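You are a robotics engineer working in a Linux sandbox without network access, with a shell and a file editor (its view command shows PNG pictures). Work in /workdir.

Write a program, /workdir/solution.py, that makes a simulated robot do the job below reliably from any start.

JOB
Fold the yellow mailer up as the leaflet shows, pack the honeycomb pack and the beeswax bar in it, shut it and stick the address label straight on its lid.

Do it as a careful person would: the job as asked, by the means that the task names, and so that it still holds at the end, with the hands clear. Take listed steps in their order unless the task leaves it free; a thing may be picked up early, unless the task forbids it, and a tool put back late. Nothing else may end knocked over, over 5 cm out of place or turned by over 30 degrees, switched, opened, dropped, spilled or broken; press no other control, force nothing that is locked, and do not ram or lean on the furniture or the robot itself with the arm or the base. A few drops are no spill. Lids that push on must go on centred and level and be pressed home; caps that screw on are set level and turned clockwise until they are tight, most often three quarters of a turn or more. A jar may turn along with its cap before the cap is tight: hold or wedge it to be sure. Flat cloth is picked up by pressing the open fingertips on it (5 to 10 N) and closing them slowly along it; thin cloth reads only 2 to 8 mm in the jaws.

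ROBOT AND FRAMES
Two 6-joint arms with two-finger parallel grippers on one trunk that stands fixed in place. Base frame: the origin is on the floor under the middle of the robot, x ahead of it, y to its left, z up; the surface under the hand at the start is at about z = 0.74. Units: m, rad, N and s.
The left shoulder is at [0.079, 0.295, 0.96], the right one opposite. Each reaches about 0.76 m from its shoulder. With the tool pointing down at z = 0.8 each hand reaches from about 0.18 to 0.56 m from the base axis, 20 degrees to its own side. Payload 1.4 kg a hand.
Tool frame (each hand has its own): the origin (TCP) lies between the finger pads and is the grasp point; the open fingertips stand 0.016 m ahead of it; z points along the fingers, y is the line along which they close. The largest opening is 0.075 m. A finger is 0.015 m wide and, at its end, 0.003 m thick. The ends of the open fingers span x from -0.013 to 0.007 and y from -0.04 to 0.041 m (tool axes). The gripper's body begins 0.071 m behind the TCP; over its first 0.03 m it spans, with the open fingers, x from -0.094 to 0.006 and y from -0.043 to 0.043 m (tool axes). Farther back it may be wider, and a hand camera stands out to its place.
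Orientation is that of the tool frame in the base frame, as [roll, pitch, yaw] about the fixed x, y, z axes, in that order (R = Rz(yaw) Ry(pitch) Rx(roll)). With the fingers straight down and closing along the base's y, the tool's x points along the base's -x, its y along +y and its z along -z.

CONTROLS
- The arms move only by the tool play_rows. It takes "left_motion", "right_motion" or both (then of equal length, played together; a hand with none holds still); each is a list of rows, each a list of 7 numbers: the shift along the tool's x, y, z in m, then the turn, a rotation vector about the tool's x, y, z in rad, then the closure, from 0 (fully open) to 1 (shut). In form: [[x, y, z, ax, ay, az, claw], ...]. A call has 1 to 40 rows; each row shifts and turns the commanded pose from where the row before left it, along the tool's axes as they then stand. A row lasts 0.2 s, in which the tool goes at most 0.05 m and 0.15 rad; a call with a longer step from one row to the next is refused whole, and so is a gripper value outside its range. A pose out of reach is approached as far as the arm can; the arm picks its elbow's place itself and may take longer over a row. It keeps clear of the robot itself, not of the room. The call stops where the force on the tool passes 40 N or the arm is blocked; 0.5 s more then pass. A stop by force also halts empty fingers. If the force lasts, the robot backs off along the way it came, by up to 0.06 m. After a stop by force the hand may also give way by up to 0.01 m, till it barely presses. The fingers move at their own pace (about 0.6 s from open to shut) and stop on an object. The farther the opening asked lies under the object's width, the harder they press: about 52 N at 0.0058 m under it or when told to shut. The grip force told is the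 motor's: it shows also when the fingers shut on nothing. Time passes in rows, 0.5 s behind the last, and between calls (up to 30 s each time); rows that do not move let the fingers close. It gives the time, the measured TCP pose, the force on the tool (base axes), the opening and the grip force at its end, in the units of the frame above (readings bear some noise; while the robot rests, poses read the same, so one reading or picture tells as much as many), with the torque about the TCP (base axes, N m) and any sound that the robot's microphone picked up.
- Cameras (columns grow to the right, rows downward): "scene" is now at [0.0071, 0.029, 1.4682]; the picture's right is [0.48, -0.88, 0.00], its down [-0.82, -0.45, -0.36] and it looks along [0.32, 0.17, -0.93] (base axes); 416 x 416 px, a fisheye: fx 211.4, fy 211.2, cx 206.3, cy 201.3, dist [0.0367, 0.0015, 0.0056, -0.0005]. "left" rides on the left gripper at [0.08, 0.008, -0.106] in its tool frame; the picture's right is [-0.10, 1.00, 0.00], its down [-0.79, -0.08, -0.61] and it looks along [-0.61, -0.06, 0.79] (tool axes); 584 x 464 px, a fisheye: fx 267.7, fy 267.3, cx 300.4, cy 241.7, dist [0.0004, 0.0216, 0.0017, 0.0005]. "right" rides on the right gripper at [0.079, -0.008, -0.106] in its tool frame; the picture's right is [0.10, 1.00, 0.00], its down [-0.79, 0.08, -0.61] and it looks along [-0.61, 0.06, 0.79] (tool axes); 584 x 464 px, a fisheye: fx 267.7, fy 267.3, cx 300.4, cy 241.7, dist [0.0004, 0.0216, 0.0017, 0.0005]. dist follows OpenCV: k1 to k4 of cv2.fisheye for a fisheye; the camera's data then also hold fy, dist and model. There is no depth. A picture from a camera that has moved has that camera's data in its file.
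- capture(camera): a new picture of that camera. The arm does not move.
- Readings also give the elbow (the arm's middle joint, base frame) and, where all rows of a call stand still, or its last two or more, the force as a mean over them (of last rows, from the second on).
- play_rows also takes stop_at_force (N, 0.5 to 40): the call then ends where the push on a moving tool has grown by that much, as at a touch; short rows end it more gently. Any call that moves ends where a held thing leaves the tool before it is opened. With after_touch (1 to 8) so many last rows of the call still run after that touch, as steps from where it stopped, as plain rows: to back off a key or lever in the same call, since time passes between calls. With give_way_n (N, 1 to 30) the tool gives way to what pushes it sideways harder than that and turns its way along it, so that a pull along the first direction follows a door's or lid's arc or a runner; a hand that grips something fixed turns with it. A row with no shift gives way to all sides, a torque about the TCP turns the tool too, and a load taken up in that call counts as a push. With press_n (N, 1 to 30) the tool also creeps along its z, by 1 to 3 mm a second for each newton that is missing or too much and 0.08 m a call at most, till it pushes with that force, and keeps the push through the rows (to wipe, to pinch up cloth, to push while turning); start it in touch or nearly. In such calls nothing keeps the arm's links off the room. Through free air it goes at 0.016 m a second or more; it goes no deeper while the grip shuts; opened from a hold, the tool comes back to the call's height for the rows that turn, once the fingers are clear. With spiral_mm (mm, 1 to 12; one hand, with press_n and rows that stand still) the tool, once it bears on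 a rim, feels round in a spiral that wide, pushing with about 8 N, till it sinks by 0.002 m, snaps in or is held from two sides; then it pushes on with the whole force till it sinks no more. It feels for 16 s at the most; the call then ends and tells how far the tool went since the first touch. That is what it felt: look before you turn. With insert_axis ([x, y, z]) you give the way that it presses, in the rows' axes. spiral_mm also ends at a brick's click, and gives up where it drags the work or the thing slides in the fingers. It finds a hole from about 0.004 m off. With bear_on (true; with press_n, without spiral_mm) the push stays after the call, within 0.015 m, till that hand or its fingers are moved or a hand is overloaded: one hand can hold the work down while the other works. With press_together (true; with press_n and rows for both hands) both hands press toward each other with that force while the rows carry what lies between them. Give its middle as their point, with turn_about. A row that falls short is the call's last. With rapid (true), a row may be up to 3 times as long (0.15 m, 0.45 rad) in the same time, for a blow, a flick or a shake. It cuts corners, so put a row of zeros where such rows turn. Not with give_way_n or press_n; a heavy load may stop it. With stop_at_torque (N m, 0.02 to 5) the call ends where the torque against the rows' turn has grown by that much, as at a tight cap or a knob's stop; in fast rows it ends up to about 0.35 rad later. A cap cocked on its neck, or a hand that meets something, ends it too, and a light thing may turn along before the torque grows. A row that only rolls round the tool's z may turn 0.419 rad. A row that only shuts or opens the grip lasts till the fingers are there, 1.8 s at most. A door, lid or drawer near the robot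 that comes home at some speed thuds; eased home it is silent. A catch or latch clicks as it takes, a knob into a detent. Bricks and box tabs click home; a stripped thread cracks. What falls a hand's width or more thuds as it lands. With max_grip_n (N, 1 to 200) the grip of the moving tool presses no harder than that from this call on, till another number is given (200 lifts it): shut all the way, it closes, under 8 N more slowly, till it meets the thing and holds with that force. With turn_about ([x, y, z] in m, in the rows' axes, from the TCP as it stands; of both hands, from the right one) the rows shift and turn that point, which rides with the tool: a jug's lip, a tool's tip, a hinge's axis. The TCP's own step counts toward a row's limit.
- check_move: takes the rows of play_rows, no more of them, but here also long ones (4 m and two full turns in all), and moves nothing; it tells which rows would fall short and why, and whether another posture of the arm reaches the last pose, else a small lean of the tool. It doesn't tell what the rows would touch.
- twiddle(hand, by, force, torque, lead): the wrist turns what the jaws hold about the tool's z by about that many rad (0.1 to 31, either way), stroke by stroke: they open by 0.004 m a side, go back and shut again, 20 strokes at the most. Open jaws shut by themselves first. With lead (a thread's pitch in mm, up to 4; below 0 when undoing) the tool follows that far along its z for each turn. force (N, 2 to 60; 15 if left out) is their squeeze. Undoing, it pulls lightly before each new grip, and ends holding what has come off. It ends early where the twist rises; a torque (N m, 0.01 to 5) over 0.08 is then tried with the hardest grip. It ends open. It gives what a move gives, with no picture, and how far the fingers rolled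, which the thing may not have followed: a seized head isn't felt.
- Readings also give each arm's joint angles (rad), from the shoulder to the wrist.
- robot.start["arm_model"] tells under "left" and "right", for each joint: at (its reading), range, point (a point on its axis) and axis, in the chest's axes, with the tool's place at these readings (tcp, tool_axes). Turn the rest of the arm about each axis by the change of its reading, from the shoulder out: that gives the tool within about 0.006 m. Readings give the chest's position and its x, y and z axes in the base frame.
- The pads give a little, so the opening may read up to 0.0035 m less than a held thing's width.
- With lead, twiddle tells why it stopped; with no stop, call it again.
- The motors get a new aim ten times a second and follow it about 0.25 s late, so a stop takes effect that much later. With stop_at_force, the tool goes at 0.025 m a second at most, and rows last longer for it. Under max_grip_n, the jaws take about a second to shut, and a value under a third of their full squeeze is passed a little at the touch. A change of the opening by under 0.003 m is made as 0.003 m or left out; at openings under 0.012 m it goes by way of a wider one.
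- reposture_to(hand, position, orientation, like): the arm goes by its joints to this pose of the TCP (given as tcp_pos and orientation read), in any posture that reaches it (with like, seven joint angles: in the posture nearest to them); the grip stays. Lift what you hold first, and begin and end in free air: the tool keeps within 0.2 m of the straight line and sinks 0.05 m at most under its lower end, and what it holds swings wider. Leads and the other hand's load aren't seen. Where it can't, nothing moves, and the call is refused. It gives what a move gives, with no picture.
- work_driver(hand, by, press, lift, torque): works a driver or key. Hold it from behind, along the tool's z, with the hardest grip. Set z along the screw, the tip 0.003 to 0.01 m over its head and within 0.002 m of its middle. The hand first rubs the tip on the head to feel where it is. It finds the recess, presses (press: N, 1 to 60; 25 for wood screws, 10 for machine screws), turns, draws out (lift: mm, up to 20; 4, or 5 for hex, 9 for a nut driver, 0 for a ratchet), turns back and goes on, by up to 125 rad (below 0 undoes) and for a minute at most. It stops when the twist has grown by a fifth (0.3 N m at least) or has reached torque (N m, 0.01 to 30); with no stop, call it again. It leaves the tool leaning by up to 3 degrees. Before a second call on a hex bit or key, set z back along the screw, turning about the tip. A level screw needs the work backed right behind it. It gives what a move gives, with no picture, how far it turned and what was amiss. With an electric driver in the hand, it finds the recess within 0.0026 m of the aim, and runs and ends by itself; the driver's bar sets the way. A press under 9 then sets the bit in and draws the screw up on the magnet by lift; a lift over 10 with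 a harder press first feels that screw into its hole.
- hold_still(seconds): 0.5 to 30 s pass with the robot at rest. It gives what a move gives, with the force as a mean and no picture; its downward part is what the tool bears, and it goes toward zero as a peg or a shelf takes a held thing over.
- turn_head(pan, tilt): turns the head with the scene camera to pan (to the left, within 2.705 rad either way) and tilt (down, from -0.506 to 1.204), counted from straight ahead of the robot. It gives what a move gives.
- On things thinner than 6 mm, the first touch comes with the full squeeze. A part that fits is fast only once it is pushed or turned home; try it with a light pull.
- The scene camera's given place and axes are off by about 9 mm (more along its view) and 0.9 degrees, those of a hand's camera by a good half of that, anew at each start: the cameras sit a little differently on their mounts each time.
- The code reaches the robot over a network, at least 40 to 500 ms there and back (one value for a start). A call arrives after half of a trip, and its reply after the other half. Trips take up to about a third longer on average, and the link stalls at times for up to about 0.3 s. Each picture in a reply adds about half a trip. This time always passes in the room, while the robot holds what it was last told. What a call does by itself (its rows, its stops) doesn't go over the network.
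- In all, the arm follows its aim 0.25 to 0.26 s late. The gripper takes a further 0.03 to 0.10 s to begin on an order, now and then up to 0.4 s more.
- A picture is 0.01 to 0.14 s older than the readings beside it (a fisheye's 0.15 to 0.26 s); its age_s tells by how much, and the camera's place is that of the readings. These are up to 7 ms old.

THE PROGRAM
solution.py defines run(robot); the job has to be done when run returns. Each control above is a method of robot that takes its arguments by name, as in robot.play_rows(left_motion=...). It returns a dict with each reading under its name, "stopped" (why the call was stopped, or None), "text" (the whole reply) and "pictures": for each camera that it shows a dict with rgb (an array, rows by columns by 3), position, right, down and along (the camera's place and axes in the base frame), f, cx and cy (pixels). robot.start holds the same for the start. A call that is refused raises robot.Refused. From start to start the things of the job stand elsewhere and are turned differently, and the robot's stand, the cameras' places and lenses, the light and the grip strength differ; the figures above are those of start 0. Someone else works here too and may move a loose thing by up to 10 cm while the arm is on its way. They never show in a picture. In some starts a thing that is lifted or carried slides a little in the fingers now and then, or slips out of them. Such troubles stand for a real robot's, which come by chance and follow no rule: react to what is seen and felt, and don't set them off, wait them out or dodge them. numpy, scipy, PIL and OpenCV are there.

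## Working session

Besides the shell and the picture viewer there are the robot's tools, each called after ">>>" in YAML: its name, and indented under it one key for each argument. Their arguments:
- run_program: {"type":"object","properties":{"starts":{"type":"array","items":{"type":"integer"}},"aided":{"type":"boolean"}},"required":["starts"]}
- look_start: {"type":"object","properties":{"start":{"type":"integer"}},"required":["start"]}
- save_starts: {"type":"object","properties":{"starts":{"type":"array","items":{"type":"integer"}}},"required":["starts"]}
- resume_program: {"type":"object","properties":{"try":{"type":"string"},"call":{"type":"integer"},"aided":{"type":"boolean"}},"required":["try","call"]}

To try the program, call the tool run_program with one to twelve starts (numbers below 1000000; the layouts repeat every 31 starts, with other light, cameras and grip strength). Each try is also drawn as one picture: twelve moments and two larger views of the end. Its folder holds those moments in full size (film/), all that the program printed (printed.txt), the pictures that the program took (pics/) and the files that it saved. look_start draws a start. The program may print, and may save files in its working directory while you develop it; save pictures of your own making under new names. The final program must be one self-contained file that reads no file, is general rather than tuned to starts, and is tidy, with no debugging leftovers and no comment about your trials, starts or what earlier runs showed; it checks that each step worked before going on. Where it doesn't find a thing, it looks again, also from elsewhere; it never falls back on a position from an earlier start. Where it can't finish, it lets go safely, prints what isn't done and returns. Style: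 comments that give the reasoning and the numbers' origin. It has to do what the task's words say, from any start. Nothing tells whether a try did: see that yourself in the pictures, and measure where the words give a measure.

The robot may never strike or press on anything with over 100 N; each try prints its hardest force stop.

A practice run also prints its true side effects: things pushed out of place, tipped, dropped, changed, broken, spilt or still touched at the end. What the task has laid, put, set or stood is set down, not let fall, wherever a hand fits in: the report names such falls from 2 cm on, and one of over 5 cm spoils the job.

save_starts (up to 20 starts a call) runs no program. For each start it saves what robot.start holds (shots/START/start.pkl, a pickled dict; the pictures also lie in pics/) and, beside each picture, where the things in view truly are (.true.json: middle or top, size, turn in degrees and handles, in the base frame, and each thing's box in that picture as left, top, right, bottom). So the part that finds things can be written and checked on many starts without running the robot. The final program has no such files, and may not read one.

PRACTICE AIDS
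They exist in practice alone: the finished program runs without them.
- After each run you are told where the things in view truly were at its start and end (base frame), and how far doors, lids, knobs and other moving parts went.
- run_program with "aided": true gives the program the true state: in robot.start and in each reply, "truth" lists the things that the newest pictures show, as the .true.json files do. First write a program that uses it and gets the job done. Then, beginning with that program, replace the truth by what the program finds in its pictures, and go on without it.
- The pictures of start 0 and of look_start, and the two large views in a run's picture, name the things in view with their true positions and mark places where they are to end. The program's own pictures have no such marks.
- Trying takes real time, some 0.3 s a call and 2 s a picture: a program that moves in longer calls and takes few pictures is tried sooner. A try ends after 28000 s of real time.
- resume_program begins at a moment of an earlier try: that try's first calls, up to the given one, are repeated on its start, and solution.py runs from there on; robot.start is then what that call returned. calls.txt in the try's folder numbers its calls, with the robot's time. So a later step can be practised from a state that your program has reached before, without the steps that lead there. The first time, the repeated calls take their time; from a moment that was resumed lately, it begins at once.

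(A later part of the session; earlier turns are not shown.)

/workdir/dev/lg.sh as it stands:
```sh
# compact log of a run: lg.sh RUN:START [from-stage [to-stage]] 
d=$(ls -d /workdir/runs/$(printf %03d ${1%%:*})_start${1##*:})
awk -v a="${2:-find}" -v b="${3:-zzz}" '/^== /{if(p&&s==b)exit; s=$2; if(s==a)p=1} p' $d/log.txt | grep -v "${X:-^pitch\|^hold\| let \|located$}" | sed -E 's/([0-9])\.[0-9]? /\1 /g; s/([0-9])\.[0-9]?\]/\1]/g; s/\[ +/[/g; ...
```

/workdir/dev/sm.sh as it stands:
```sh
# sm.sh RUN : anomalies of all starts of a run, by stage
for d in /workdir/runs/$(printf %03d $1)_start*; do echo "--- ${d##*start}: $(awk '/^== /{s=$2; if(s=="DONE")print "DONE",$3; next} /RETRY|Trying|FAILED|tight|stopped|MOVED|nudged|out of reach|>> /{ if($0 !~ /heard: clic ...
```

>>> run_program:
  starts: [1017,1022,1018,1010,1023,1024,1025,1026,1027,1028,1029,1030]
  aided: true

```text
start 1017: the program ran to its end; ended at 1422 s after 574 calls; force stops 0; side effects: none; picture: runs/072_start1017/film.png
truly, at the start (base frame, m): yellow mailer middle [0.448, 0.128, 0.741], turned 95.0 degrees; honeycomb pack middle [0.441, 0.42, 0.753], turned -107.0 degrees; yellow mailer inside top [0.444, 0.128, 0.743], turned 95.0 degrees; beeswax bar middle [0.585, 0.376, 0.75], turned 16.0 degrees; address label middle [0.482, -0.247, 0.815], turned -115.0 degrees; yellow mailer left lid wing middle [0.282, 0.006, 0.741], turned to 0.0 degrees (shut 90.0, open 0.0); yellow mailer left back ear middle [0.371, 0.0, 0.741], turned to 0.0 degrees (shut 90.0, open 0.0); yellow mailer lid middle [0.274, 0.114, 0.741], turned to -0.0 degrees (shut 90.0, open 0.0); yellow mailer tuck flap middle [0.192, 0.107, 0.741], turned to -0.0 degrees (shut 90.0, open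 0.0); yellow mailer back wall middle [0.36, 0.121, 0.741], turned to -0.0 degrees (shut 90.0, open 0.0); yellow mailer left wall top middle [0.461, -0.031, 0.741], turned to 0.0 degrees (shut 90.0, open 0.0); yellow mailer left inner wall middle [0.464, -0.063, 0.741], turned to 0.0 degrees (shut 90.0, open 0.0); yellow mailer left outer wall middle [0.458, 0.001, 0.741], turned to -0.0 degrees (shut 90.0, open 0.0); yellow mailer right lid wing middle [0.264, 0.222, 0.741], turned to 0.0 degrees (shut 90.0, open 0.0); yellow mailer left front ear middle [0.544, 0.015, 0.741], turned to -0.0 degrees (shut 90.0, open 0.0); yellow mailer right back ear middle [0.352, 0.242, 0.741], turned to 0.0 degrees (shut 90.0, open 0.0)
truly, at the end (base frame, m): yellow mailer middle [0.373, 0.078, 0.741], turned -47.0 degrees; address label middle [0.389, 0.061, 0.799], turned -47.0 degrees; yellow mailer left wall top middle [0.308, 0.147, 0.799], turned to 90.5 degrees (shut 90.0, open 0.0); label feeder middle [0.521, -0.266, 0.777], turned -115.0 degrees; yellow mailer left outer wall middle [0.305, 0.15, 0.771], turned to 89.5 degrees (shut 90.0, open 0.0)
truly, parts that move: yellow mailer left lid wing turns from 90 (shut) to 0 (open) degrees: 0 at the start, -0.3 to 168.1 on the way, 96.5 at the end; yellow mailer left back ear turns from 90 (shut) to 0 (open) degrees: 0 at the start, 0 to 152.9 on the way, 89.5 at the end; yellow mailer lid turns from 90 (shut) to 0 (open) degrees: -0 at the start, -0.3 to 91.2 on the way, 91.2 at the end; yellow mailer tuck flap turns from 90 (shut) to 0 (open) degrees: -0 at the start, -0.3 to 121.1 on the way, 88.3 at the end; yellow mailer back wall turns from 90 (shut) to 0 (open) degrees: -0 at the start, -0.2 to 91.3 on the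 way, 91.1 at the end; yellow mailer left wall top turns from 90 (shut) to 0 (open) degrees: 0 at the start, 0 to 99 on the way, 90.5 at the end; yellow mailer left inner wall turns from 90 (shut) to 0 (open) degrees: 0 at the start, 0 to 110.8 on the way, 88.8 at the end; yellow mailer left outer wall turns from 90 (shut) to 0 (open) degrees: -0 at the start, -0 to 90.4 on the way, 89.5 at the end

start 1022: the program ran to its end; ended at 1261 s after 560 calls; force stops 0; side effects: none; picture: runs/072_start1022/film.png
truly, at the start (base frame, m): yellow mailer middle [0.51, -0.099, 0.741], turned 74.0 degrees; honeycomb pack middle [0.412, 0.231, 0.753], turned -180.0 degrees; yellow mailer inside top [0.506, -0.098, 0.743], turned 74.0 degrees; beeswax bar middle [0.576, 0.227, 0.75], turned 54.0 degrees; address label middle [0.464, -0.398, 0.815], turned -104.0 degrees; yellow mailer left back ear middle [0.394, -0.192, 0.741], turned to 0.0 degrees (shut 90.0, open 0.0); yellow mailer left lid wing middle [0.311, -0.156, 0.741], turned to 0.0 degrees (shut 90.0, open 0.0); yellow mailer left outer wall middle [0.475, -0.222, 0.741], turned to -0.0 degrees (shut 90.0, open 0.0); yellow mailer left wall top middle [0.466, -0.253, 0.741], turned to 0.0 degrees (shut 90.0, open 0.0); yellow mailer back wall middle [0.425, -0.075, 0.741], turned to -0.0 degrees (shut 90.0, open 0.0); yellow mailer lid middle [0.342, -0.052, 0.741], turned to -0.0 degrees (shut 90.0, open 0.0); yellow mailer left inner wall middle [0.458, -0.284, 0.741], turned to 0.0 degrees (shut 90.0, open 0.0); yellow mailer tuck flap middle [0.263, -0.029, 0.741], turned to -0.0 degrees (shut 90.0, open 0.0); yellow mailer left front ear middle [0.56, -0.239, 0.741], turned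 to -0.0 degrees (shut 90.0, open 0.0); label feeder middle [0.506, -0.409, 0.777], turned -104.0 degrees; yellow mailer right lid wing middle [0.371, 0.053, 0.741], turned to 0.0 degrees (shut 90.0, open 0.0)
truly, at the end (base frame, m): yellow mailer middle [0.388, 0.075, 0.741], turned -47.0 degrees; address label middle [0.403, 0.057, 0.799], turned -45.0 degrees; label feeder middle [0.506, -0.409, 0.777], turned -104.0 degrees; suction nozzle middle [0.45, 0.816, 0.765], turned -90.0 degrees; yellow mailer left wall top middle [0.322, 0.145, 0.799], turned to 93.1 degrees (shut 90.0, open 0.0); yellow mailer left outer wall middle [0.32, 0.147, 0.771], turned to 89.5 degrees (shut 90.0, open 0.0)
truly, parts that move: yellow mailer left back ear turns from 90 (shut) to 0 (open) degrees: 0 at the start, 0 to 153 on the way, 89.5 at the end; yellow mailer left lid wing turns from 90 (shut) to 0 (open) degrees: 0 at the start, 0 to 166.5 on the way, 96.4 at the end; yellow mailer left outer wall turns from 90 (shut) to 0 (open) degrees: -0 at the start, -0.1 to 90.5 on the way, 89.5 at the end; yellow mailer left wall top turns from 90 (shut) to 0 (open) degrees: 0 at the start, -0.2 to 98.9 on the way, 93.1 at the end; yellow mailer back wall turns from 90 (shut) to 0 (open) degrees: -0 at the start, -0.1 to 91.3 on the way, 91 at the end; yellow mailer lid turns from 90 (shut) to 0 (open) degrees: -0 at the start, -1.5 to 91.3 on the way, 91.3 at the end; yellow mailer left inner wall turns from 90 (shut) to 0 (open) degrees: 0 at the start, 0 to 109.6 on the way, 86.2 at the end; yellow mailer tuck flap turns from 90 (shut) to 0 (open) degrees: -0 at the start, -0.2 to 119.4 on the way, 88.3 at the end

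start 1018: the program ran to its end; ended at 1165 s after 543 calls; force stops 0; side effects: none; picture: runs/072_start1018/film.png
truly, at the start (base frame, m): yellow mailer middle [0.36, 0.024, 0.741], turned -74.0 degrees; honeycomb pack middle [0.358, 0.409, 0.753], turned 36.0 degrees; yellow mailer inside top [0.363, 0.026, 0.743], turned -74.0 degrees; beeswax bar middle [0.3, 0.302, 0.75], turned 164.0 degrees; address label middle [0.316, -0.281, 0.815], turned -102.0 degrees; yellow mailer front wall middle [0.275, 0.0, 0.741], turned to 0.0 degrees (shut 90.0, open 0.0); yellow mailer right front ear middle [0.31, -0.116, 0.741], turned to -0.0 degrees (shut 90.0, open 0.0); yellow mailer left inner wall middle [0.306, 0.208, 0.741], turned to 0.0 degrees (shut 90.0, open 0.0); yellow mailer left wall top middle [0.315, 0.178, 0.741], turned to 0.0 degrees (shut 90.0, open 0.0); yellow mailer right outer wall middle [0.395, -0.098, 0.741], turned to -0.0 degrees (shut 90.0, open 0.0); yellow mailer left outer wall middle [0.324, 0.147, 0.741], turned to -0.0 degrees (shut 90.0, open 0.0); yellow mailer left front ear middle [0.242, 0.116, 0.741], turned to -0.0 degrees (shut 90.0, open 0.0); yellow mailer left back ear middle [0.409, 0.165, 0.741], turned to 0.0 degrees (shut 90.0, open 0.0); yellow mailer right wall top middle [0.404, -0.129, 0.741], turned to 0.0 degrees (shut 90.0, open 0.0); yellow mailer back wall middle [0.444, 0.049, 0.741], turned to -0.0 degrees (shut 90.0, open 0.0); yellow mailer right inner wall middle [0.413, -0.16, 0.741], turned to 0.0 degrees (shut 90.0, open 0.0)
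truly, at the end (base frame, m): yellow mailer middle [0.39, 0.063, 0.741], turned -48.0 degrees; address label middle [0.405, 0.047, 0.799], turned -48.0 degrees; label feeder middle [0.358, -0.29, 0.777], turned -102.0 degrees; yellow mailer left wall top middle [0.326, 0.134, 0.799], turned to 92.5 degrees (shut 90.0, open 0.0); yellow mailer left outer wall middle [0.323, 0.136, 0.771], turned to 89.5 degrees (shut 90.0, open 0.0)
truly, parts that move: yellow mailer front wall turns from 90 (shut) to 0 (open) degrees: 0 at the start, 0 to 145.7 on the way, 89.3 at the end; yellow mailer right front ear turns from 90 (shut) to 0 (open) degrees: -0 at the start, -26.1 to 155.1 on the way, 89.6 at the end; yellow mailer left inner wall turns from 90 (shut) to 0 (open) degrees: 0 at the start, 0 to 109.9 on the way, 86.7 at the end; yellow mailer left wall top turns from 90 (shut) to 0 (open) degrees: 0 at the start, 0 to 98.7 on the way, 92.5 at the end; yellow mailer right outer wall turns from 90 (shut) to 0 (open) degrees: -0 at the start, -0 to 90.5 on the way, 89.5 at the end; yellow mailer left outer wall turns from 90 (shut) to 0 (open) degrees: -0 at the start, -0 to 90.4 on the way, 89.5 at the end; yellow mailer left front ear turns from 90 (shut) to 0 (open) degrees: -0 at the start, -26.1 to 155.1 on the way, 89.6 at the end; yellow mailer left back ear turns from 90 (shut) to 0 (open) degrees: 0 at the start, 0 to 150.5 on the way, 89.5 at the end

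start 1010: the program ran to its end; ended at 843 s after 412 calls; force stops 3, the hardest at 40 N; side effects: none; picture: runs/072_start1010/film.png
truly, at the start (base frame, m): yellow mailer middle [0.406, 0.16, 0.741], turned 176.0 degrees; honeycomb pack middle [0.415, 0.564, 0.753], turned 133.0 degrees; yellow mailer inside top [0.405, 0.156, 0.743], turned 176.0 degrees; beeswax bar middle [0.582, 0.432, 0.75], turned -21.0 degrees; address label middle [0.368, -0.269, 0.815], turned -56.0 degrees; yellow mailer right lid wing middle [0.286, -0.009, 0.741], turned to 0.0 degrees (shut 90.0, open 0.0); yellow mailer right back ear middle [0.279, 0.081, 0.741], turned to 0.0 degrees (shut 90.0, open 0.0); yellow mailer lid middle [0.395, -0.014, 0.741], turned to -0.0 degrees (shut 90.0, open 0.0); yellow mailer tuck flap middle [0.389, -0.097, 0.741], turned to -0.0 degrees (shut 90.0, open 0.0); yellow mailer right front ear middle [0.29, 0.254, 0.741], turned to -0.0 degrees (shut 90.0, open 0.0); yellow mailer back wall middle [0.4, 0.072, 0.741], turned to -0.0 degrees (shut 90.0, open 0.0); yellow mailer right wall top middle [0.246, 0.17, 0.741], turned to -0.0 degrees (shut 90.0, open 0.0); yellow mailer right outer wall middle [0.278, 0.168, 0.741], turned to -0.0 degrees (shut 90.0, open 0.0); yellow mailer right inner wall middle [0.214, 0.172, 0.741], turned to -0.0 degrees (shut 90.0, open 0.0); yellow mailer front wall middle [0.411, 0.247, 0.741], turned to 0.0 degrees (shut 90.0, open 0.0); yellow mailer left lid wing middle [0.503, -0.022, 0.741], turned to 0.0 degrees (shut 90.0, open 0.0)
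truly, at the end (base frame, m): yellow mailer middle [0.47, 0.186, 0.741], turned -72.0 degrees; honeycomb pack middle [0.415, 0.564, 0.753], turned 133.0 degrees; yellow mailer inside top [0.473, 0.187, 0.743], turned -72.0 degrees; beeswax bar middle [0.582, 0.432, 0.75], turned -21.0 degrees; address label middle [0.368, -0.269, 0.815], turned -56.0 degrees; yellow mailer left wall top middle [0.428, 0.315, 0.789], turned to 42.3 degrees (shut 90.0, open 0.0); yellow mailer left inner wall middle [0.436, 0.291, 0.806], turned to 58.7 degrees (shut 90.0, open 0.0); yellow mailer left outer wall middle [0.434, 0.297, 0.764], turned to 49.5 degrees (shut 90.0, open 0.0); yellow mailer left front ear middle [0.407, 0.266, 0.771], turned to 89.4 degrees (shut 90.0, open 0.0); label feeder middle [0.404, -0.245, 0.777], turned -56.0 degrees; yellow mailer left back ear middle [0.499, 0.297, 0.779], turned to 85.1 degrees (shut 90.0, open 0.0); yellow mailer left lid wing middle [0.575, 0.334, 0.819], turned to 0.1 degrees (shut 90.0, open 0.0); fuel cartridge middle [0.48, -0.85, 0.805], turned -90.0 degrees; yellow mailer front wall middle [0.411, 0.167, 0.77], turned to 85.4 degrees (shut 90.0, open 0.0)
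truly, parts that move: yellow mailer right lid wing turns from 90 (shut) to 0 (open) degrees: 0 at the start, 0 to 0.4 on the way, 0.3 at the end; yellow mailer right back ear turns from 90 (shut) to 0 (open) degrees: 0 at the start, 0 to 152.3 on the way, 90.2 at the end; yellow mailer lid turns from 90 (shut) to 0 (open) degrees: -0 at the start, -0.3 to -0 on the way, -0.3 at the end; yellow mailer tuck flap turns from 90 (shut) to 0 (open) degrees: -0 at the start, -0 to 0.3 on the way, 0.2 at the end; yellow mailer right front ear turns from 90 (shut) to 0 (open) degrees: -0 at the start, -22.3 to 156.2 on the way, 91.3 at the end; yellow mailer back wall turns from 90 (shut) to 0 (open) degrees: -0 at the start, -0.1 to 88.8 on the way, 41.8 at the end; yellow mailer right wall top turns from 90 (shut) to 0 (open) degrees: -0 at the start, -0 to 0.1 on the way, 0 at the end; yellow mailer right outer wall turns from 90 (shut) to 0 (open) degrees: -0 at the start, -0 to 1.3 on the way, 0 at the end

start 1023: the program ran to its end; ended at 1258 s after 569 calls; force stops 0; side effects: none; picture: runs/072_start1023/film.png
truly, at the start (base frame, m): yellow mailer middle [0.403, 0.11, 0.741], turned 177.0 degrees; honeycomb pack middle [0.457, 0.314, 0.753], turned 162.0 degrees; yellow mailer inside top [0.403, 0.106, 0.743], turned 177.0 degrees; beeswax bar middle [0.412, 0.455, 0.75], turned 39.0 degrees; address label middle [0.436, -0.333, 0.815], turned -115.0 degrees; yellow mailer right lid wing middle [0.287, -0.06, 0.741], turned to 0.0 degrees (shut 90.0, open 0.0); yellow mailer right back ear middle [0.278, 0.029, 0.741], turned to 0.0 degrees (shut 90.0, open 0.0); yellow mailer lid middle [0.395, -0.064, 0.741], turned to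 -0.0 degrees (shut 90.0, open 0.0); yellow mailer back wall middle [0.399, 0.022, 0.741], turned to -0.0 degrees (shut 90.0, open 0.0); yellow mailer right outer wall middle [0.276, 0.116, 0.741], turned to -0.0 degrees (shut 90.0, open 0.0); yellow mailer right wall top middle [0.244, 0.117, 0.741], turned to -0.0 degrees (shut 90.0, open 0.0); yellow mailer right inner wall middle [0.212, 0.119, 0.741], turned to -0.0 degrees (shut 90.0, open 0.0); yellow mailer right front ear middle [0.287, 0.202, 0.741], turned to -0.0 degrees (shut 90.0, open 0.0); yellow mailer tuck flap middle [0.391, -0.147, 0.741], turned to -0.0 degrees (shut 90.0, open 0.0); yellow mailer front wall middle [0.407, 0.198, 0.741], turned to 0.0 degrees (shut 90.0, open 0.0); yellow mailer left lid wing middle [0.503, -0.071, 0.741], turned to 0.0 degrees (shut 90.0, open 0.0)
truly, at the end (base frame, m): yellow mailer middle [0.385, 0.073, 0.741], turned -48.0 degrees; address label middle [0.4, 0.056, 0.799], turned -49.0 degrees; label feeder middle [0.475, -0.351, 0.777], turned -115.0 degrees; yellow mailer left wall top middle [0.321, 0.143, 0.8], turned to 88.9 degrees (shut 90.0, open 0.0); suction nozzle middle [0.4, 0.866, 0.765], turned -90.0 degrees
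truly, parts that move: yellow mailer right lid wing turns from 90 (shut) to 0 (open) degrees: 0 at the start, 0 to 165.2 on the way, 95.9 at the end; yellow mailer right back ear turns from 90 (shut) to 0 (open) degrees: 0 at the start, 0 to 155.2 on the way, 89.5 at the end; yellow mailer lid turns from 90 (shut) to 0 (open) degrees: -0 at the start, -1.4 to 91.2 on the way, 91.2 at the end; yellow mailer back wall turns from 90 (shut) to 0 (open) degrees: -0 at the start, -0.1 to 91.3 on the way, 91.1 at the end; yellow mailer right outer wall turns from 90 (shut) to 0 (open) degrees: -0 at the start, -0 to 90.5 on the way, 89.5 at the end; yellow mailer right wall top turns from 90 (shut) to 0 (open) degrees: -0 at the start, -0.2 to 99.2 on the way, 92.7 at the end; yellow mailer right inner wall turns from 90 (shut) to 0 (open) degrees: -0 at the start, -0 to 109 on the way, 86.5 at the end; yellow mailer right front ear turns from 90 (shut) to 0 (open) degrees: -0 at the start, -24 to 156.1 on the way, 89.7 at the end

start 1024: the program ran to its end; ended at 1396 s after 535 calls; force stops 0; side effects: none; picture: runs/072_start1024/film.png
truly, at the start (base frame, m): yellow mailer middle [0.43, -0.004, 0.741], turned -122.0 degrees; honeycomb pack middle [0.416, 0.325, 0.753], turned 175.0 degrees; yellow mailer inside top [0.433, -0.006, 0.743], turned -122.0 degrees; beeswax bar middle [0.222, 0.326, 0.75], turned 5.0 degrees; address label middle [0.377, -0.308, 0.815], turned -109.0 degrees; label feeder middle [0.418, -0.322, 0.777], turned -109.0 degrees; yellow mailer left front ear middle [0.42, 0.144, 0.741], turned to -0.0 degrees (shut 90.0, open 0.0); yellow mailer front wall middle [0.355, 0.042, 0.741], turned to 0.0 degrees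 (shut 90.0, open 0.0); yellow mailer left outer wall middle [0.497, 0.104, 0.741], turned to -0.0 degrees (shut 90.0, open 0.0); yellow mailer left wall top middle [0.514, 0.131, 0.741], turned to 0.0 degrees (shut 90.0, open 0.0); yellow mailer left inner wall middle [0.531, 0.158, 0.741], turned to 0.0 degrees (shut 90.0, open 0.0); yellow mailer right inner wall middle [0.328, -0.167, 0.741], turned to 0.0 degrees (shut 90.0, open 0.0); yellow mailer right wall top middle [0.345, -0.14, 0.741], turned to 0.0 degrees (shut 90.0, open 0.0); yellow mailer right front ear middle [0.292, -0.061, 0.741], turned to -0.0 degrees (shut 90.0, open 0.0); yellow mailer right back ear middle [0.439, -0.153, 0.741], turned to 0.0 degrees (shut 90.0, open 0.0); yellow mailer left back ear middle [0.567, 0.053, 0.741], turned to 0.0 degrees (shut 90.0, open 0.0)
truly, at the end (base frame, m): yellow mailer middle [0.384, 0.066, 0.741], turned -50.0 degrees; address label middle [0.399, 0.048, 0.799], turned -51.0 degrees; label feeder middle [0.418, -0.322, 0.777], turned -109.0 degrees; yellow mailer left wall top middle [0.322, 0.139, 0.8], turned to 89.7 degrees (shut 90.0, open 0.0)
truly, parts that move: yellow mailer left front ear turns from 90 (shut) to 0 (open) degrees: -0 at the start, -24.9 to 155.2 on the way, 89.6 at the end; yellow mailer front wall turns from 90 (shut) to 0 (open) degrees: 0 at the start, 0 to 145.3 on the way, 89.3 at the end; yellow mailer left outer wall turns from 90 (shut) to 0 (open) degrees: -0 at the start, -0.1 to 90.4 on the way, 89.5 at the end; yellow mailer left wall top turns from 90 (shut) to 0 (open) degrees: 0 at the start, -0.1 to 99 on the way, 89.7 at the end; yellow mailer left inner wall turns from 90 (shut) to 0 (open) degrees: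 0 at the start, 0 to 109.9 on the way, 89.5 at the end; yellow mailer right inner wall turns from 90 (shut) to 0 (open) degrees: 0 at the start, -1.8 to 109.2 on the way, 89.5 at the end; yellow mailer right wall top turns from 90 (shut) to 0 (open) degrees: 0 at the start, 0 to 98.5 on the way, 89.7 at the end; yellow mailer right front ear turns from 90 (shut) to 0 (open) degrees: -0 at the start, -24.9 to 155.4 on the way, 89.5 at the end

start 1025: the program ran to its end; ended at 1231 s after 557 calls; force stops 0; side effects: none; picture: runs/072_start1025/film.png
truly, at the start (base frame, m): yellow mailer middle [0.474, 0.051, 0.741], turned 158.0 degrees; honeycomb pack middle [0.474, 0.35, 0.753], turned -31.0 degrees; yellow mailer inside top [0.473, 0.047, 0.743], turned 158.0 degrees; beeswax bar middle [0.667, 0.22, 0.75], turned -119.0 degrees; address label middle [0.629, -0.255, 0.815], turned -87.0 degrees; yellow mailer right lid wing middle [0.309, -0.072, 0.741], turned to 0.0 degrees (shut 90.0, open 0.0); yellow mailer right front ear middle [0.394, 0.176, 0.741], turned to -0.0 degrees (shut 90.0, open 0.0); yellow mailer right inner wall middle [0.296, 0.122, 0.741], turned to -0.0 degrees (shut 90.0, open 0.0); yellow mailer right wall top middle [0.326, 0.11, 0.741], turned to -0.0 degrees (shut 90.0, open 0.0); yellow mailer right back ear middle [0.33, 0.015, 0.741], turned to 0.0 degrees (shut 90.0, open 0.0); yellow mailer right outer wall middle [0.356, 0.098, 0.741], turned to -0.0 degrees (shut 90.0, open 0.0); yellow mailer lid middle [0.41, -0.111, 0.741], turned to -0.0 degrees (shut 90.0, open 0.0); yellow mailer tuck flap middle [0.379, -0.188, 0.741], turned to -0.0 degrees (shut 90.0, open 0.0); yellow mailer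 back wall middle [0.442, -0.031, 0.741], turned to -0.0 degrees (shut 90.0, open 0.0); yellow mailer front wall middle [0.507, 0.133, 0.741], turned to 0.0 degrees (shut 90.0, open 0.0); yellow mailer left lid wing middle [0.51, -0.152, 0.741], turned to 0.0 degrees (shut 90.0, open 0.0)
truly, at the end (base frame, m): yellow mailer middle [0.409, 0.068, 0.741], turned -50.0 degrees; address label middle [0.424, 0.048, 0.799], turned -50.0 degrees; yellow mailer left wall top middle [0.348, 0.141, 0.799], turned to 90.7 degrees (shut 90.0, open 0.0); yellow mailer left outer wall middle [0.346, 0.144, 0.771], turned to 89.5 degrees (shut 90.0, open 0.0)
truly, parts that move: yellow mailer right lid wing turns from 90 (shut) to 0 (open) degrees: 0 at the start, 0 to 164.5 on the way, 95.4 at the end; yellow mailer right front ear turns from 90 (shut) to 0 (open) degrees: -0 at the start, -21.3 to 155.3 on the way, 89.5 at the end; yellow mailer right inner wall turns from 90 (shut) to 0 (open) degrees: -0 at the start, -0.1 to 109.5 on the way, 88.8 at the end; yellow mailer right wall top turns from 90 (shut) to 0 (open) degrees: -0 at the start, -0 to 99.1 on the way, 90.5 at the end; yellow mailer right back ear turns from 90 (shut) to 0 (open) degrees: 0 at the start, 0 to 153.7 on the way, 89.5 at the end; yellow mailer right outer wall turns from 90 (shut) to 0 (open) degrees: -0 at the start, -0 to 90.4 on the way, 89.5 at the end; yellow mailer lid turns from 90 (shut) to 0 (open) degrees: -0 at the start, -0.8 to 91.2 on the way, 91.2 at the end; yellow mailer tuck flap turns from 90 (shut) to 0 (open) degrees: -0 at the start, -0.2 to 122 on the way, 88.6 at the end

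start 1026: the program ran to its end; ended at 1356 s after 538 calls; force stops 0; side effects: none; picture: runs/072_start1026/film.png
truly, at the start (base frame, m): yellow mailer middle [0.496, 0.037, 0.741], turned -47.0 degrees; honeycomb pack middle [0.453, 0.489, 0.753], turned 28.0 degrees; yellow mailer inside top [0.498, 0.04, 0.743], turned -47.0 degrees; beeswax bar middle [0.498, 0.331, 0.75], turned -99.0 degrees; address label middle [0.438, -0.233, 0.815], turned -81.0 degrees; yellow mailer front wall middle [0.431, -0.022, 0.741], turned to 0.0 degrees (shut 90.0, open 0.0); yellow mailer left front ear middle [0.35, 0.067, 0.741], turned to -0.0 degrees (shut 90.0, open 0.0); yellow mailer left inner wall middle [0.365, 0.178, 0.741], turned to 0.0 degrees (shut 90.0, open 0.0); yellow mailer left wall top middle [0.387, 0.155, 0.741], turned to 0.0 degrees (shut 90.0, open 0.0); label feeder middle [0.48, -0.226, 0.777], turned -81.0 degrees; yellow mailer right front ear middle [0.514, -0.11, 0.741], turned to -0.0 degrees (shut 90.0, open 0.0); yellow mailer left outer wall middle [0.409, 0.131, 0.741], turned to -0.0 degrees (shut 90.0, open 0.0); yellow mailer left back ear middle [0.477, 0.185, 0.741], turned to 0.0 degrees (shut 90.0, open 0.0); yellow mailer right outer wall middle [0.582, -0.056, 0.741], turned to -0.0 degrees (shut 90.0, open 0.0); yellow mailer left lid wing middle [0.551, 0.236, 0.741], turned to 0.0 degrees (shut 90.0, open 0.0); yellow mailer right wall top middle [0.604, -0.08, 0.741], turned to 0.0 degrees (shut 90.0, open 0.0)
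truly, at the end (base frame, m): yellow mailer middle [0.414, 0.062, 0.741], turned -49.0 degrees; address label middle [0.43, 0.045, 0.799], turned -49.0 degrees; yellow mailer left wall top middle [0.351, 0.133, 0.799], turned to 91.6 degrees (shut 90.0, open 0.0)
truly, parts that move: yellow mailer front wall turns from 90 (shut) to 0 (open) degrees: 0 at the start, 0 to 145.8 on the way, 89.3 at the end; yellow mailer left front ear turns from 90 (shut) to 0 (open) degrees: -0 at the start, -26.3 to 155 on the way, 89.6 at the end; yellow mailer left inner wall turns from 90 (shut) to 0 (open) degrees: 0 at the start, 0 to 108.1 on the way, 87.6 at the end; yellow mailer left wall top turns from 90 (shut) to 0 (open) degrees: 0 at the start, -0.1 to 99 on the way, 91.6 at the end; yellow mailer right front ear turns from 90 (shut) to 0 (open) degrees: -0 at the start, -26.3 to 155.9 on the way, 89.7 at the end; yellow mailer left outer wall turns from 90 (shut) to 0 (open) degrees: -0 at the start, -0 to 90.4 on the way, 89.5 at the end; yellow mailer left back ear turns from 90 (shut) to 0 (open) degrees: 0 at the start, 0 to 152.6 on the way, 89.5 at the end; yellow mailer right outer wall turns from 90 (shut) to 0 (open) degrees: -0 at the start, -0 to 90.4 on the way, 89.5 at the end

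start 1027: the program ran to its end; ended at 1200 s after 553 calls; force stops 0; side effects: none; picture: runs/072_start1027/film.png
truly, at the start (base frame, m): yellow mailer middle [0.395, -0.03, 0.741], turned -84.0 degrees; honeycomb pack middle [0.286, 0.279, 0.753], turned -176.0 degrees; yellow mailer inside top [0.399, -0.03, 0.743], turned -84.0 degrees; beeswax bar middle [0.433, 0.297, 0.75], turned 156.0 degrees; address label middle [0.427, -0.411, 0.815], turned -71.0 degrees; yellow mailer left inner wall middle [0.376, 0.161, 0.741], turned to 0.0 degrees (shut 90.0, open 0.0); yellow mailer left wall top middle [0.379, 0.129, 0.741], turned to 0.0 degrees (shut 90.0, open 0.0); yellow mailer left outer wall middle [0.382, 0.097, 0.741], turned to -0.0 degrees (shut 90.0, open 0.0); yellow mailer left front ear middle [0.297, 0.082, 0.741], turned to -0.0 degrees (shut 90.0, open 0.0); yellow mailer left back ear middle [0.469, 0.099, 0.741], turned to 0.0 degrees (shut 90.0, open 0.0); yellow mailer right front ear middle [0.321, -0.159, 0.741], turned to -0.0 degrees (shut 90.0, open 0.0); yellow mailer right outer wall middle [0.408, -0.157, 0.741], turned to -0.0 degrees (shut 90.0, open 0.0); yellow mailer front wall middle [0.308, -0.039, 0.741], turned to 0.0 degrees (shut 90.0, open 0.0); yellow mailer right wall top middle [0.411, -0.189, 0.741], turned to 0.0 degrees (shut 90.0, open 0.0); yellow mailer right inner wall middle [0.415, -0.221, 0.741], turned to 0.0 degrees (shut 90.0, open 0.0); yellow mailer left lid wing middle [0.559, 0.096, 0.741], turned to 0.0 degrees (shut 90.0, open 0.0)
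truly, at the end (base frame, m): yellow mailer middle [0.387, 0.075, 0.741], turned -47.0 degrees; address label middle [0.403, 0.057, 0.799], turned -47.0 degrees; label feeder middle [0.467, -0.397, 0.777], turned -71.0 degrees; suction nozzle middle [0.4, 0.766, 0.765], turned -90.0 degrees; yellow mailer left wall top middle [0.322, 0.144, 0.799], turned to 91.7 degrees (shut 90.0, open 0.0); yellow mailer left outer wall middle [0.319, 0.147, 0.771], turned to 89.5 degrees (shut 90.0, open 0.0)
truly, parts that move: yellow mailer left inner wall turns from 90 (shut) to 0 (open) degrees: 0 at the start, 0 to 107.6 on the way, 87.5 at the end; yellow mailer left wall top turns from 90 (shut) to 0 (open) degrees: 0 at the start, 0 to 98.4 on the way, 91.7 at the end; yellow mailer left outer wall turns from 90 (shut) to 0 (open) degrees: -0 at the start, -0 to 90.5 on the way, 89.5 at the end; yellow mailer left front ear turns from 90 (shut) to 0 (open) degrees: -0 at the start, -18.5 to 155.8 on the way, 89.6 at the end; yellow mailer left back ear turns from 90 (shut) to 0 (open) degrees: 0 at the start, 0 to 151 on the way, 89.5 at the end; yellow mailer right front ear turns from 90 (shut) to 0 (open) degrees: -0 at the start, -18.5 to 155.6 on the way, 89.6 at the end; yellow mailer right outer wall turns from 90 (shut) to 0 (open) degrees: -0 at the start, -0 to 90.5 on the way, 89.5 at the end; yellow mailer front wall turns from 90 (shut) to 0 (open) degrees: 0 at the start, 0 to 142.9 on the way, 89.4 at the end

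start 1028: the program ran to its end; ended at 1258 s after 547 calls; force stops 0; side effects: none; picture: runs/072_start1028/film.png
truly, at the start (base frame, m): yellow mailer middle [0.462, 0.065, 0.741], turned 159.0 degrees; honeycomb pack middle [0.324, 0.332, 0.753], turned 130.0 degrees; yellow mailer inside top [0.46, 0.061, 0.743], turned 159.0 degrees; beeswax bar middle [0.475, 0.266, 0.75], turned 71.0 degrees; address label middle [0.432, -0.396, 0.815], turned -102.0 degrees; yellow mailer right lid wing middle [0.298, -0.06, 0.741], turned to 0.0 degrees (shut 90.0, open 0.0); yellow mailer right front ear middle [0.38, 0.189, 0.741], turned to -0.0 degrees (shut 90.0, open 0.0); yellow mailer lid middle [0.399, -0.098, 0.741], turned to -0.0 degrees (shut 90.0, open 0.0); yellow mailer tuck flap middle [0.37, -0.175, 0.741], turned to -0.0 degrees (shut 90.0, open 0.0); yellow mailer right inner wall middle [0.283, 0.134, 0.741], turned to 0.0 degrees (shut 90.0, open 0.0); yellow mailer right wall top middle [0.312, 0.122, 0.741], turned to 0.0 degrees (shut 90.0, open 0.0); yellow mailer right outer wall middle [0.343, 0.111, 0.741], turned to -0.0 degrees (shut 90.0, open 0.0); yellow mailer right back ear middle [0.318, 0.027, 0.741], turned to 0.0 degrees (shut 90.0, open 0.0); yellow mailer back wall middle [0.43, -0.017, 0.741], turned to -0.0 degrees (shut 90.0, open 0.0); yellow mailer left lid wing middle [0.5, -0.138, 0.741], turned to 0.0 degrees (shut 90.0, open 0.0); yellow mailer front wall middle [0.493, 0.147, 0.741], turned to 0.0 degrees (shut 90.0, open 0.0)
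truly, at the end (base frame, m): yellow mailer middle [0.386, 0.071, 0.741], turned -48.0 degrees; address label middle [0.402, 0.053, 0.799], turned -49.0 degrees; label feeder middle [0.474, -0.404, 0.777], turned -102.0 degrees; suction nozzle middle [0.4, 0.816, 0.765], turned -90.0 degrees; yellow mailer left wall top middle [0.322, 0.142, 0.799], turned to 90.7 degrees (shut 90.0, open 0.0)
truly, parts that move: yellow mailer right lid wing turns from 90 (shut) to 0 (open) degrees: 0 at the start, 0 to 165.4 on the way, 96.1 at the end; yellow mailer right front ear turns from 90 (shut) to 0 (open) degrees: -0 at the start, -27.9 to 155.3 on the way, 89.6 at the end; yellow mailer lid turns from 90 (shut) to 0 (open) degrees: -0 at the start, -0.8 to 91.2 on the way, 91.2 at the end; yellow mailer tuck flap turns from 90 (shut) to 0 (open) degrees: -0 at the start, -0.3 to 124.2 on the way, 88.6 at the end; yellow mailer right inner wall turns from 90 (shut) to 0 (open) degrees: 0 at the start, 0 to 112 on the way, 86.5 at the end; yellow mailer right wall top turns from 90 (shut) to 0 (open) degrees: 0 at the start, 0 to 99.2 on the way, 92.8 at the end; yellow mailer right outer wall turns from 90 (shut) to 0 (open) degrees: -0 at the start, -0.1 to 90.5 on the way, 89.5 at the end; yellow mailer right back ear turns from 90 (shut) to 0 (open) degrees: 0 at the start, 0 to 156 on the way, 89.5 at the end

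start 1029: the program ran to its end; ended at 1346 s after 589 calls; force stops 1, the hardest at 53 N; side effects: none; picture: runs/072_start1029/film.png
truly, at the start (base frame, m): yellow mailer middle [0.455, 0.0, 0.741], turned 50.0 degrees; honeycomb pack middle [0.476, 0.297, 0.753], turned 178.0 degrees; yellow mailer inside top [0.452, 0.003, 0.743], turned 50.0 degrees; beeswax bar middle [0.348, 0.326, 0.75], turned -1.0 degrees; address label middle [0.408, -0.382, 0.815], turned -119.0 degrees; yellow mailer left inner wall middle [0.331, -0.146, 0.741], turned to 0.0 degrees (shut 90.0, open 0.0); yellow mailer left wall top middle [0.352, -0.122, 0.741], turned to 0.0 degrees (shut 90.0, open 0.0); yellow mailer left outer wall middle [0.373, -0.097, 0.741], turned to -0.0 degrees (shut 90.0, open 0.0); yellow mailer left back ear middle [0.311, -0.036, 0.741], turned to 0.0 degrees (shut 90.0, open 0.0); yellow mailer left front ear middle [0.443, -0.148, 0.741], turned to -0.0 degrees (shut 90.0, open 0.0); yellow mailer left lid wing middle [0.251, 0.031, 0.741], turned to 0.0 degrees (shut 90.0, open 0.0); yellow mailer back wall middle [0.388, 0.057, 0.741], turned to -0.0 degrees (shut 90.0, open 0.0); yellow mailer front wall middle [0.522, -0.056, 0.741], turned to 0.0 degrees (shut 90.0, open 0.0); yellow mailer lid middle [0.322, 0.113, 0.741], turned to -0.0 degrees (shut 90.0, open 0.0); label feeder middle [0.445, -0.403, 0.777], turned -119.0 degrees; yellow mailer tuck flap middle [0.259, 0.167, 0.741], turned to -0.0 degrees (shut 90.0, open 0.0)
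truly, at the end (base frame, m): yellow mailer middle [0.403, 0.061, 0.741], turned -49.0 degrees; address label middle [0.418, 0.043, 0.799], turned -49.0 degrees; label feeder middle [0.445, -0.403, 0.777], turned -119.0 degrees; suction nozzle middle [0.45, 0.816, 0.765], turned -90.0 degrees; yellow mailer left wall top middle [0.34, 0.133, 0.799], turned to 93.2 degrees (shut 90.0, open 0.0); yellow mailer left outer wall middle [0.338, 0.135, 0.771], turned to 89.5 degrees (shut 90.0, open 0.0)
truly, parts that move: yellow mailer left inner wall turns from 90 (shut) to 0 (open) degrees: 0 at the start, 0 to 110.8 on the way, 86.1 at the end; yellow mailer left wall top turns from 90 (shut) to 0 (open) degrees: 0 at the start, 0 to 99.1 on the way, 93.2 at the end; yellow mailer left outer wall turns from 90 (shut) to 0 (open) degrees: -0 at the start, -0 to 90.4 on the way, 89.5 at the end; yellow mailer left back ear turns from 90 (shut) to 0 (open) degrees: 0 at the start, 0 to 151.6 on the way, 89.5 at the end; yellow mailer left front ear turns from 90 (shut) to 0 (open) degrees: -0 at the start, -23.3 to 155.9 on the way, 89.6 at the end; yellow mailer left lid wing turns from 90 (shut) to 0 (open) degrees: 0 at the start, 0 to 167.2 on the way, 96.8 at the end; yellow mailer back wall turns from 90 (shut) to 0 (open) degrees: -0 at the start, -0.2 to 91.3 on the way, 91.1 at the end; yellow mailer front wall turns from 90 (shut) to 0 (open) degrees: 0 at the start, 0 to 144.8 on the way, 89.3 at the end

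start 1030: the program ran to its end; ended at 1380 s after 576 calls; force stops 0; side effects: none; picture: runs/072_start1030/film.png
truly, at the start (base frame, m): yellow mailer middle [0.447, 0.04, 0.741], turned -18.0 degrees; honeycomb pack middle [0.546, 0.441, 0.753], turned 32.0 degrees; yellow mailer inside top [0.448, 0.044, 0.743], turned -18.0 degrees; beeswax bar middle [0.297, 0.311, 0.75], turned -65.0 degrees; address label middle [0.345, -0.26, 0.815], turned -75.0 degrees; yellow mailer left lid wing middle [0.398, 0.24, 0.741], turned to 0.0 degrees (shut 90.0, open 0.0); yellow mailer left back ear middle [0.358, 0.159, 0.741], turned to 0.0 degrees (shut 90.0, open 0.0); yellow mailer left front ear middle [0.306, -0.006, 0.741], turned to -0.0 degrees (shut 90.0, open 0.0); yellow mailer left inner wall middle [0.265, 0.098, 0.741], turned to 0.0 degrees (shut 90.0, open 0.0); yellow mailer left wall top middle [0.295, 0.089, 0.741], turned to 0.0 degrees (shut 90.0, open 0.0); yellow mailer left outer wall middle [0.326, 0.079, 0.741], turned to -0.0 degrees (shut 90.0, open 0.0); yellow mailer lid middle [0.5, 0.206, 0.741], turned to -0.0 degrees (shut 90.0, open 0.0); yellow mailer back wall middle [0.474, 0.124, 0.741], turned to -0.0 degrees (shut 90.0, open 0.0); yellow mailer front wall middle [0.421, -0.044, 0.741], turned to 0.0 degrees (shut 90.0, open 0.0); yellow mailer tuck flap middle [0.526, 0.285, 0.741], turned to -0.0 degrees (shut 90.0, open 0.0); label feeder middle [0.386, -0.249, 0.777], turned -75.0 degrees
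truly, at the end (base frame, m): yellow mailer middle [0.386, 0.071, 0.741], turned -49.0 degrees; address label middle [0.395, 0.054, 0.799], turned -48.0 degrees; label feeder middle [0.386, -0.249, 0.777], turned -75.0 degrees; yellow mailer left wall top middle [0.323, 0.142, 0.799], turned to 93.8 degrees (shut 90.0, open 0.0); yellow mailer left outer wall middle [0.321, 0.145, 0.771], turned to 89.5 degrees (shut 90.0, open 0.0)
truly, parts that move: yellow mailer left lid wing turns from 90 (shut) to 0 (open) degrees: 0 at the start, 0 to 166.5 on the way, 95.7 at the end; yellow mailer left back ear turns from 90 (shut) to 0 (open) degrees: 0 at the start, 0 to 152.5 on the way, 89.5 at the end; yellow mailer left front ear turns from 90 (shut) to 0 (open) degrees: -0 at the start, -25.1 to 155 on the way, 89.6 at the end; yellow mailer left inner wall turns from 90 (shut) to 0 (open) degrees: 0 at the start, 0 to 103.9 on the way, 85.4 at the end; yellow mailer left wall top turns from 90 (shut) to 0 (open) degrees: 0 at the start, 0 to 98.7 on the way, 93.8 at the end; yellow mailer left outer wall turns from 90 (shut) to 0 (open) degrees: -0 at the start, -0 to 90.4 on the way, 89.5 at the end; yellow mailer lid turns from 90 (shut) to 0 (open) degrees: -0 at the start, -0.3 to 91.3 on the way, 91.2 at the end; yellow mailer back wall turns from 90 (shut) to 0 (open) degrees: -0 at the start, -0 to 91.3 on the way, 91.1 at the end
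```

```bash
cd /workdir/dev; ./sm.sh 072 2>&1 | cut -c1-400; ./lg.sh 072:1017 tuck close | cut -c1-200 | head -50; ./lg.sh 072:1010 lr | cut -c1-220 | head -90
```

```text
--- 5: close: MOVED pack [0.392, 0.102, 0.756] 178.0 -> [0.391, 0.097, 0.756] 178.0 0;close: MOVED bar [0.396, 0.031, 0.753] 179.0 -> [0.395, 0.025, 0.753] 179.0 0;lay:tight travel right lay 0.8 0.91;DONE 898.6;ls: cannot access '/workdir/runs/058_start1017': No such file or directory
awk: fatal: cannot open file `/log.txt' for reading: No such file or directory
ls: cannot access '/workdir/runs/058_start1010': No such file or directory
awk: fatal: cannot open file `/log.txt' for reading: No such file or directory
```

```bash
cd /workdir/dev; cat sm.sh lg.sh
```

```text
# sm.sh RUN : anomalies of all starts of a run, by stage
for d in /workdir/runs/$(printf %03d $1)_start*; do echo "--- ${d##*start}: $(awk '/^== /{s=$2; if(s=="DONE")print "DONE",$3; next} /RETRY|Trying|FAILED|tight|stopped|MOVED|nudged|out of reach|>> /{ if($0 !~ /heard: click(, click)*$/) print s":"$0}' $d/log.txt | sed -E 's/np.float64//g; s/ +/ /g; s/stopped: stopped in row [0-9]+//; s/\(the readings.*//; s/approached as far as the arm can//' | cut -c1-${W:-120} | uniq | tr '\n' ';')"; done
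# compact log of a run: lg.sh RUN:START [from-stage [to-stage]] 
d=$(ls -d /workdir/runs/$(printf %03d ${1%%:*})_start${1##*:})
awk -v a="${2:-find}" -v b="${3:-zzz}" '/^== /{if(p&&s==b)exit; s=$2; if(s==a)p=1} p' $d/log.txt | grep -v "${X:-^pitch\|^hold\| let \|located$}" | sed -E 's/([0-9])\.[0-9]? /\1 /g; s/([0-9])\.[0-9]?\]/\1]/g; s/\[ +/[/g; s/ +/ /g; s/ \]/]/g; s/ w0 g3[0-9]//g; s/np.float64//g' | cut -c1-${W:-190}
```

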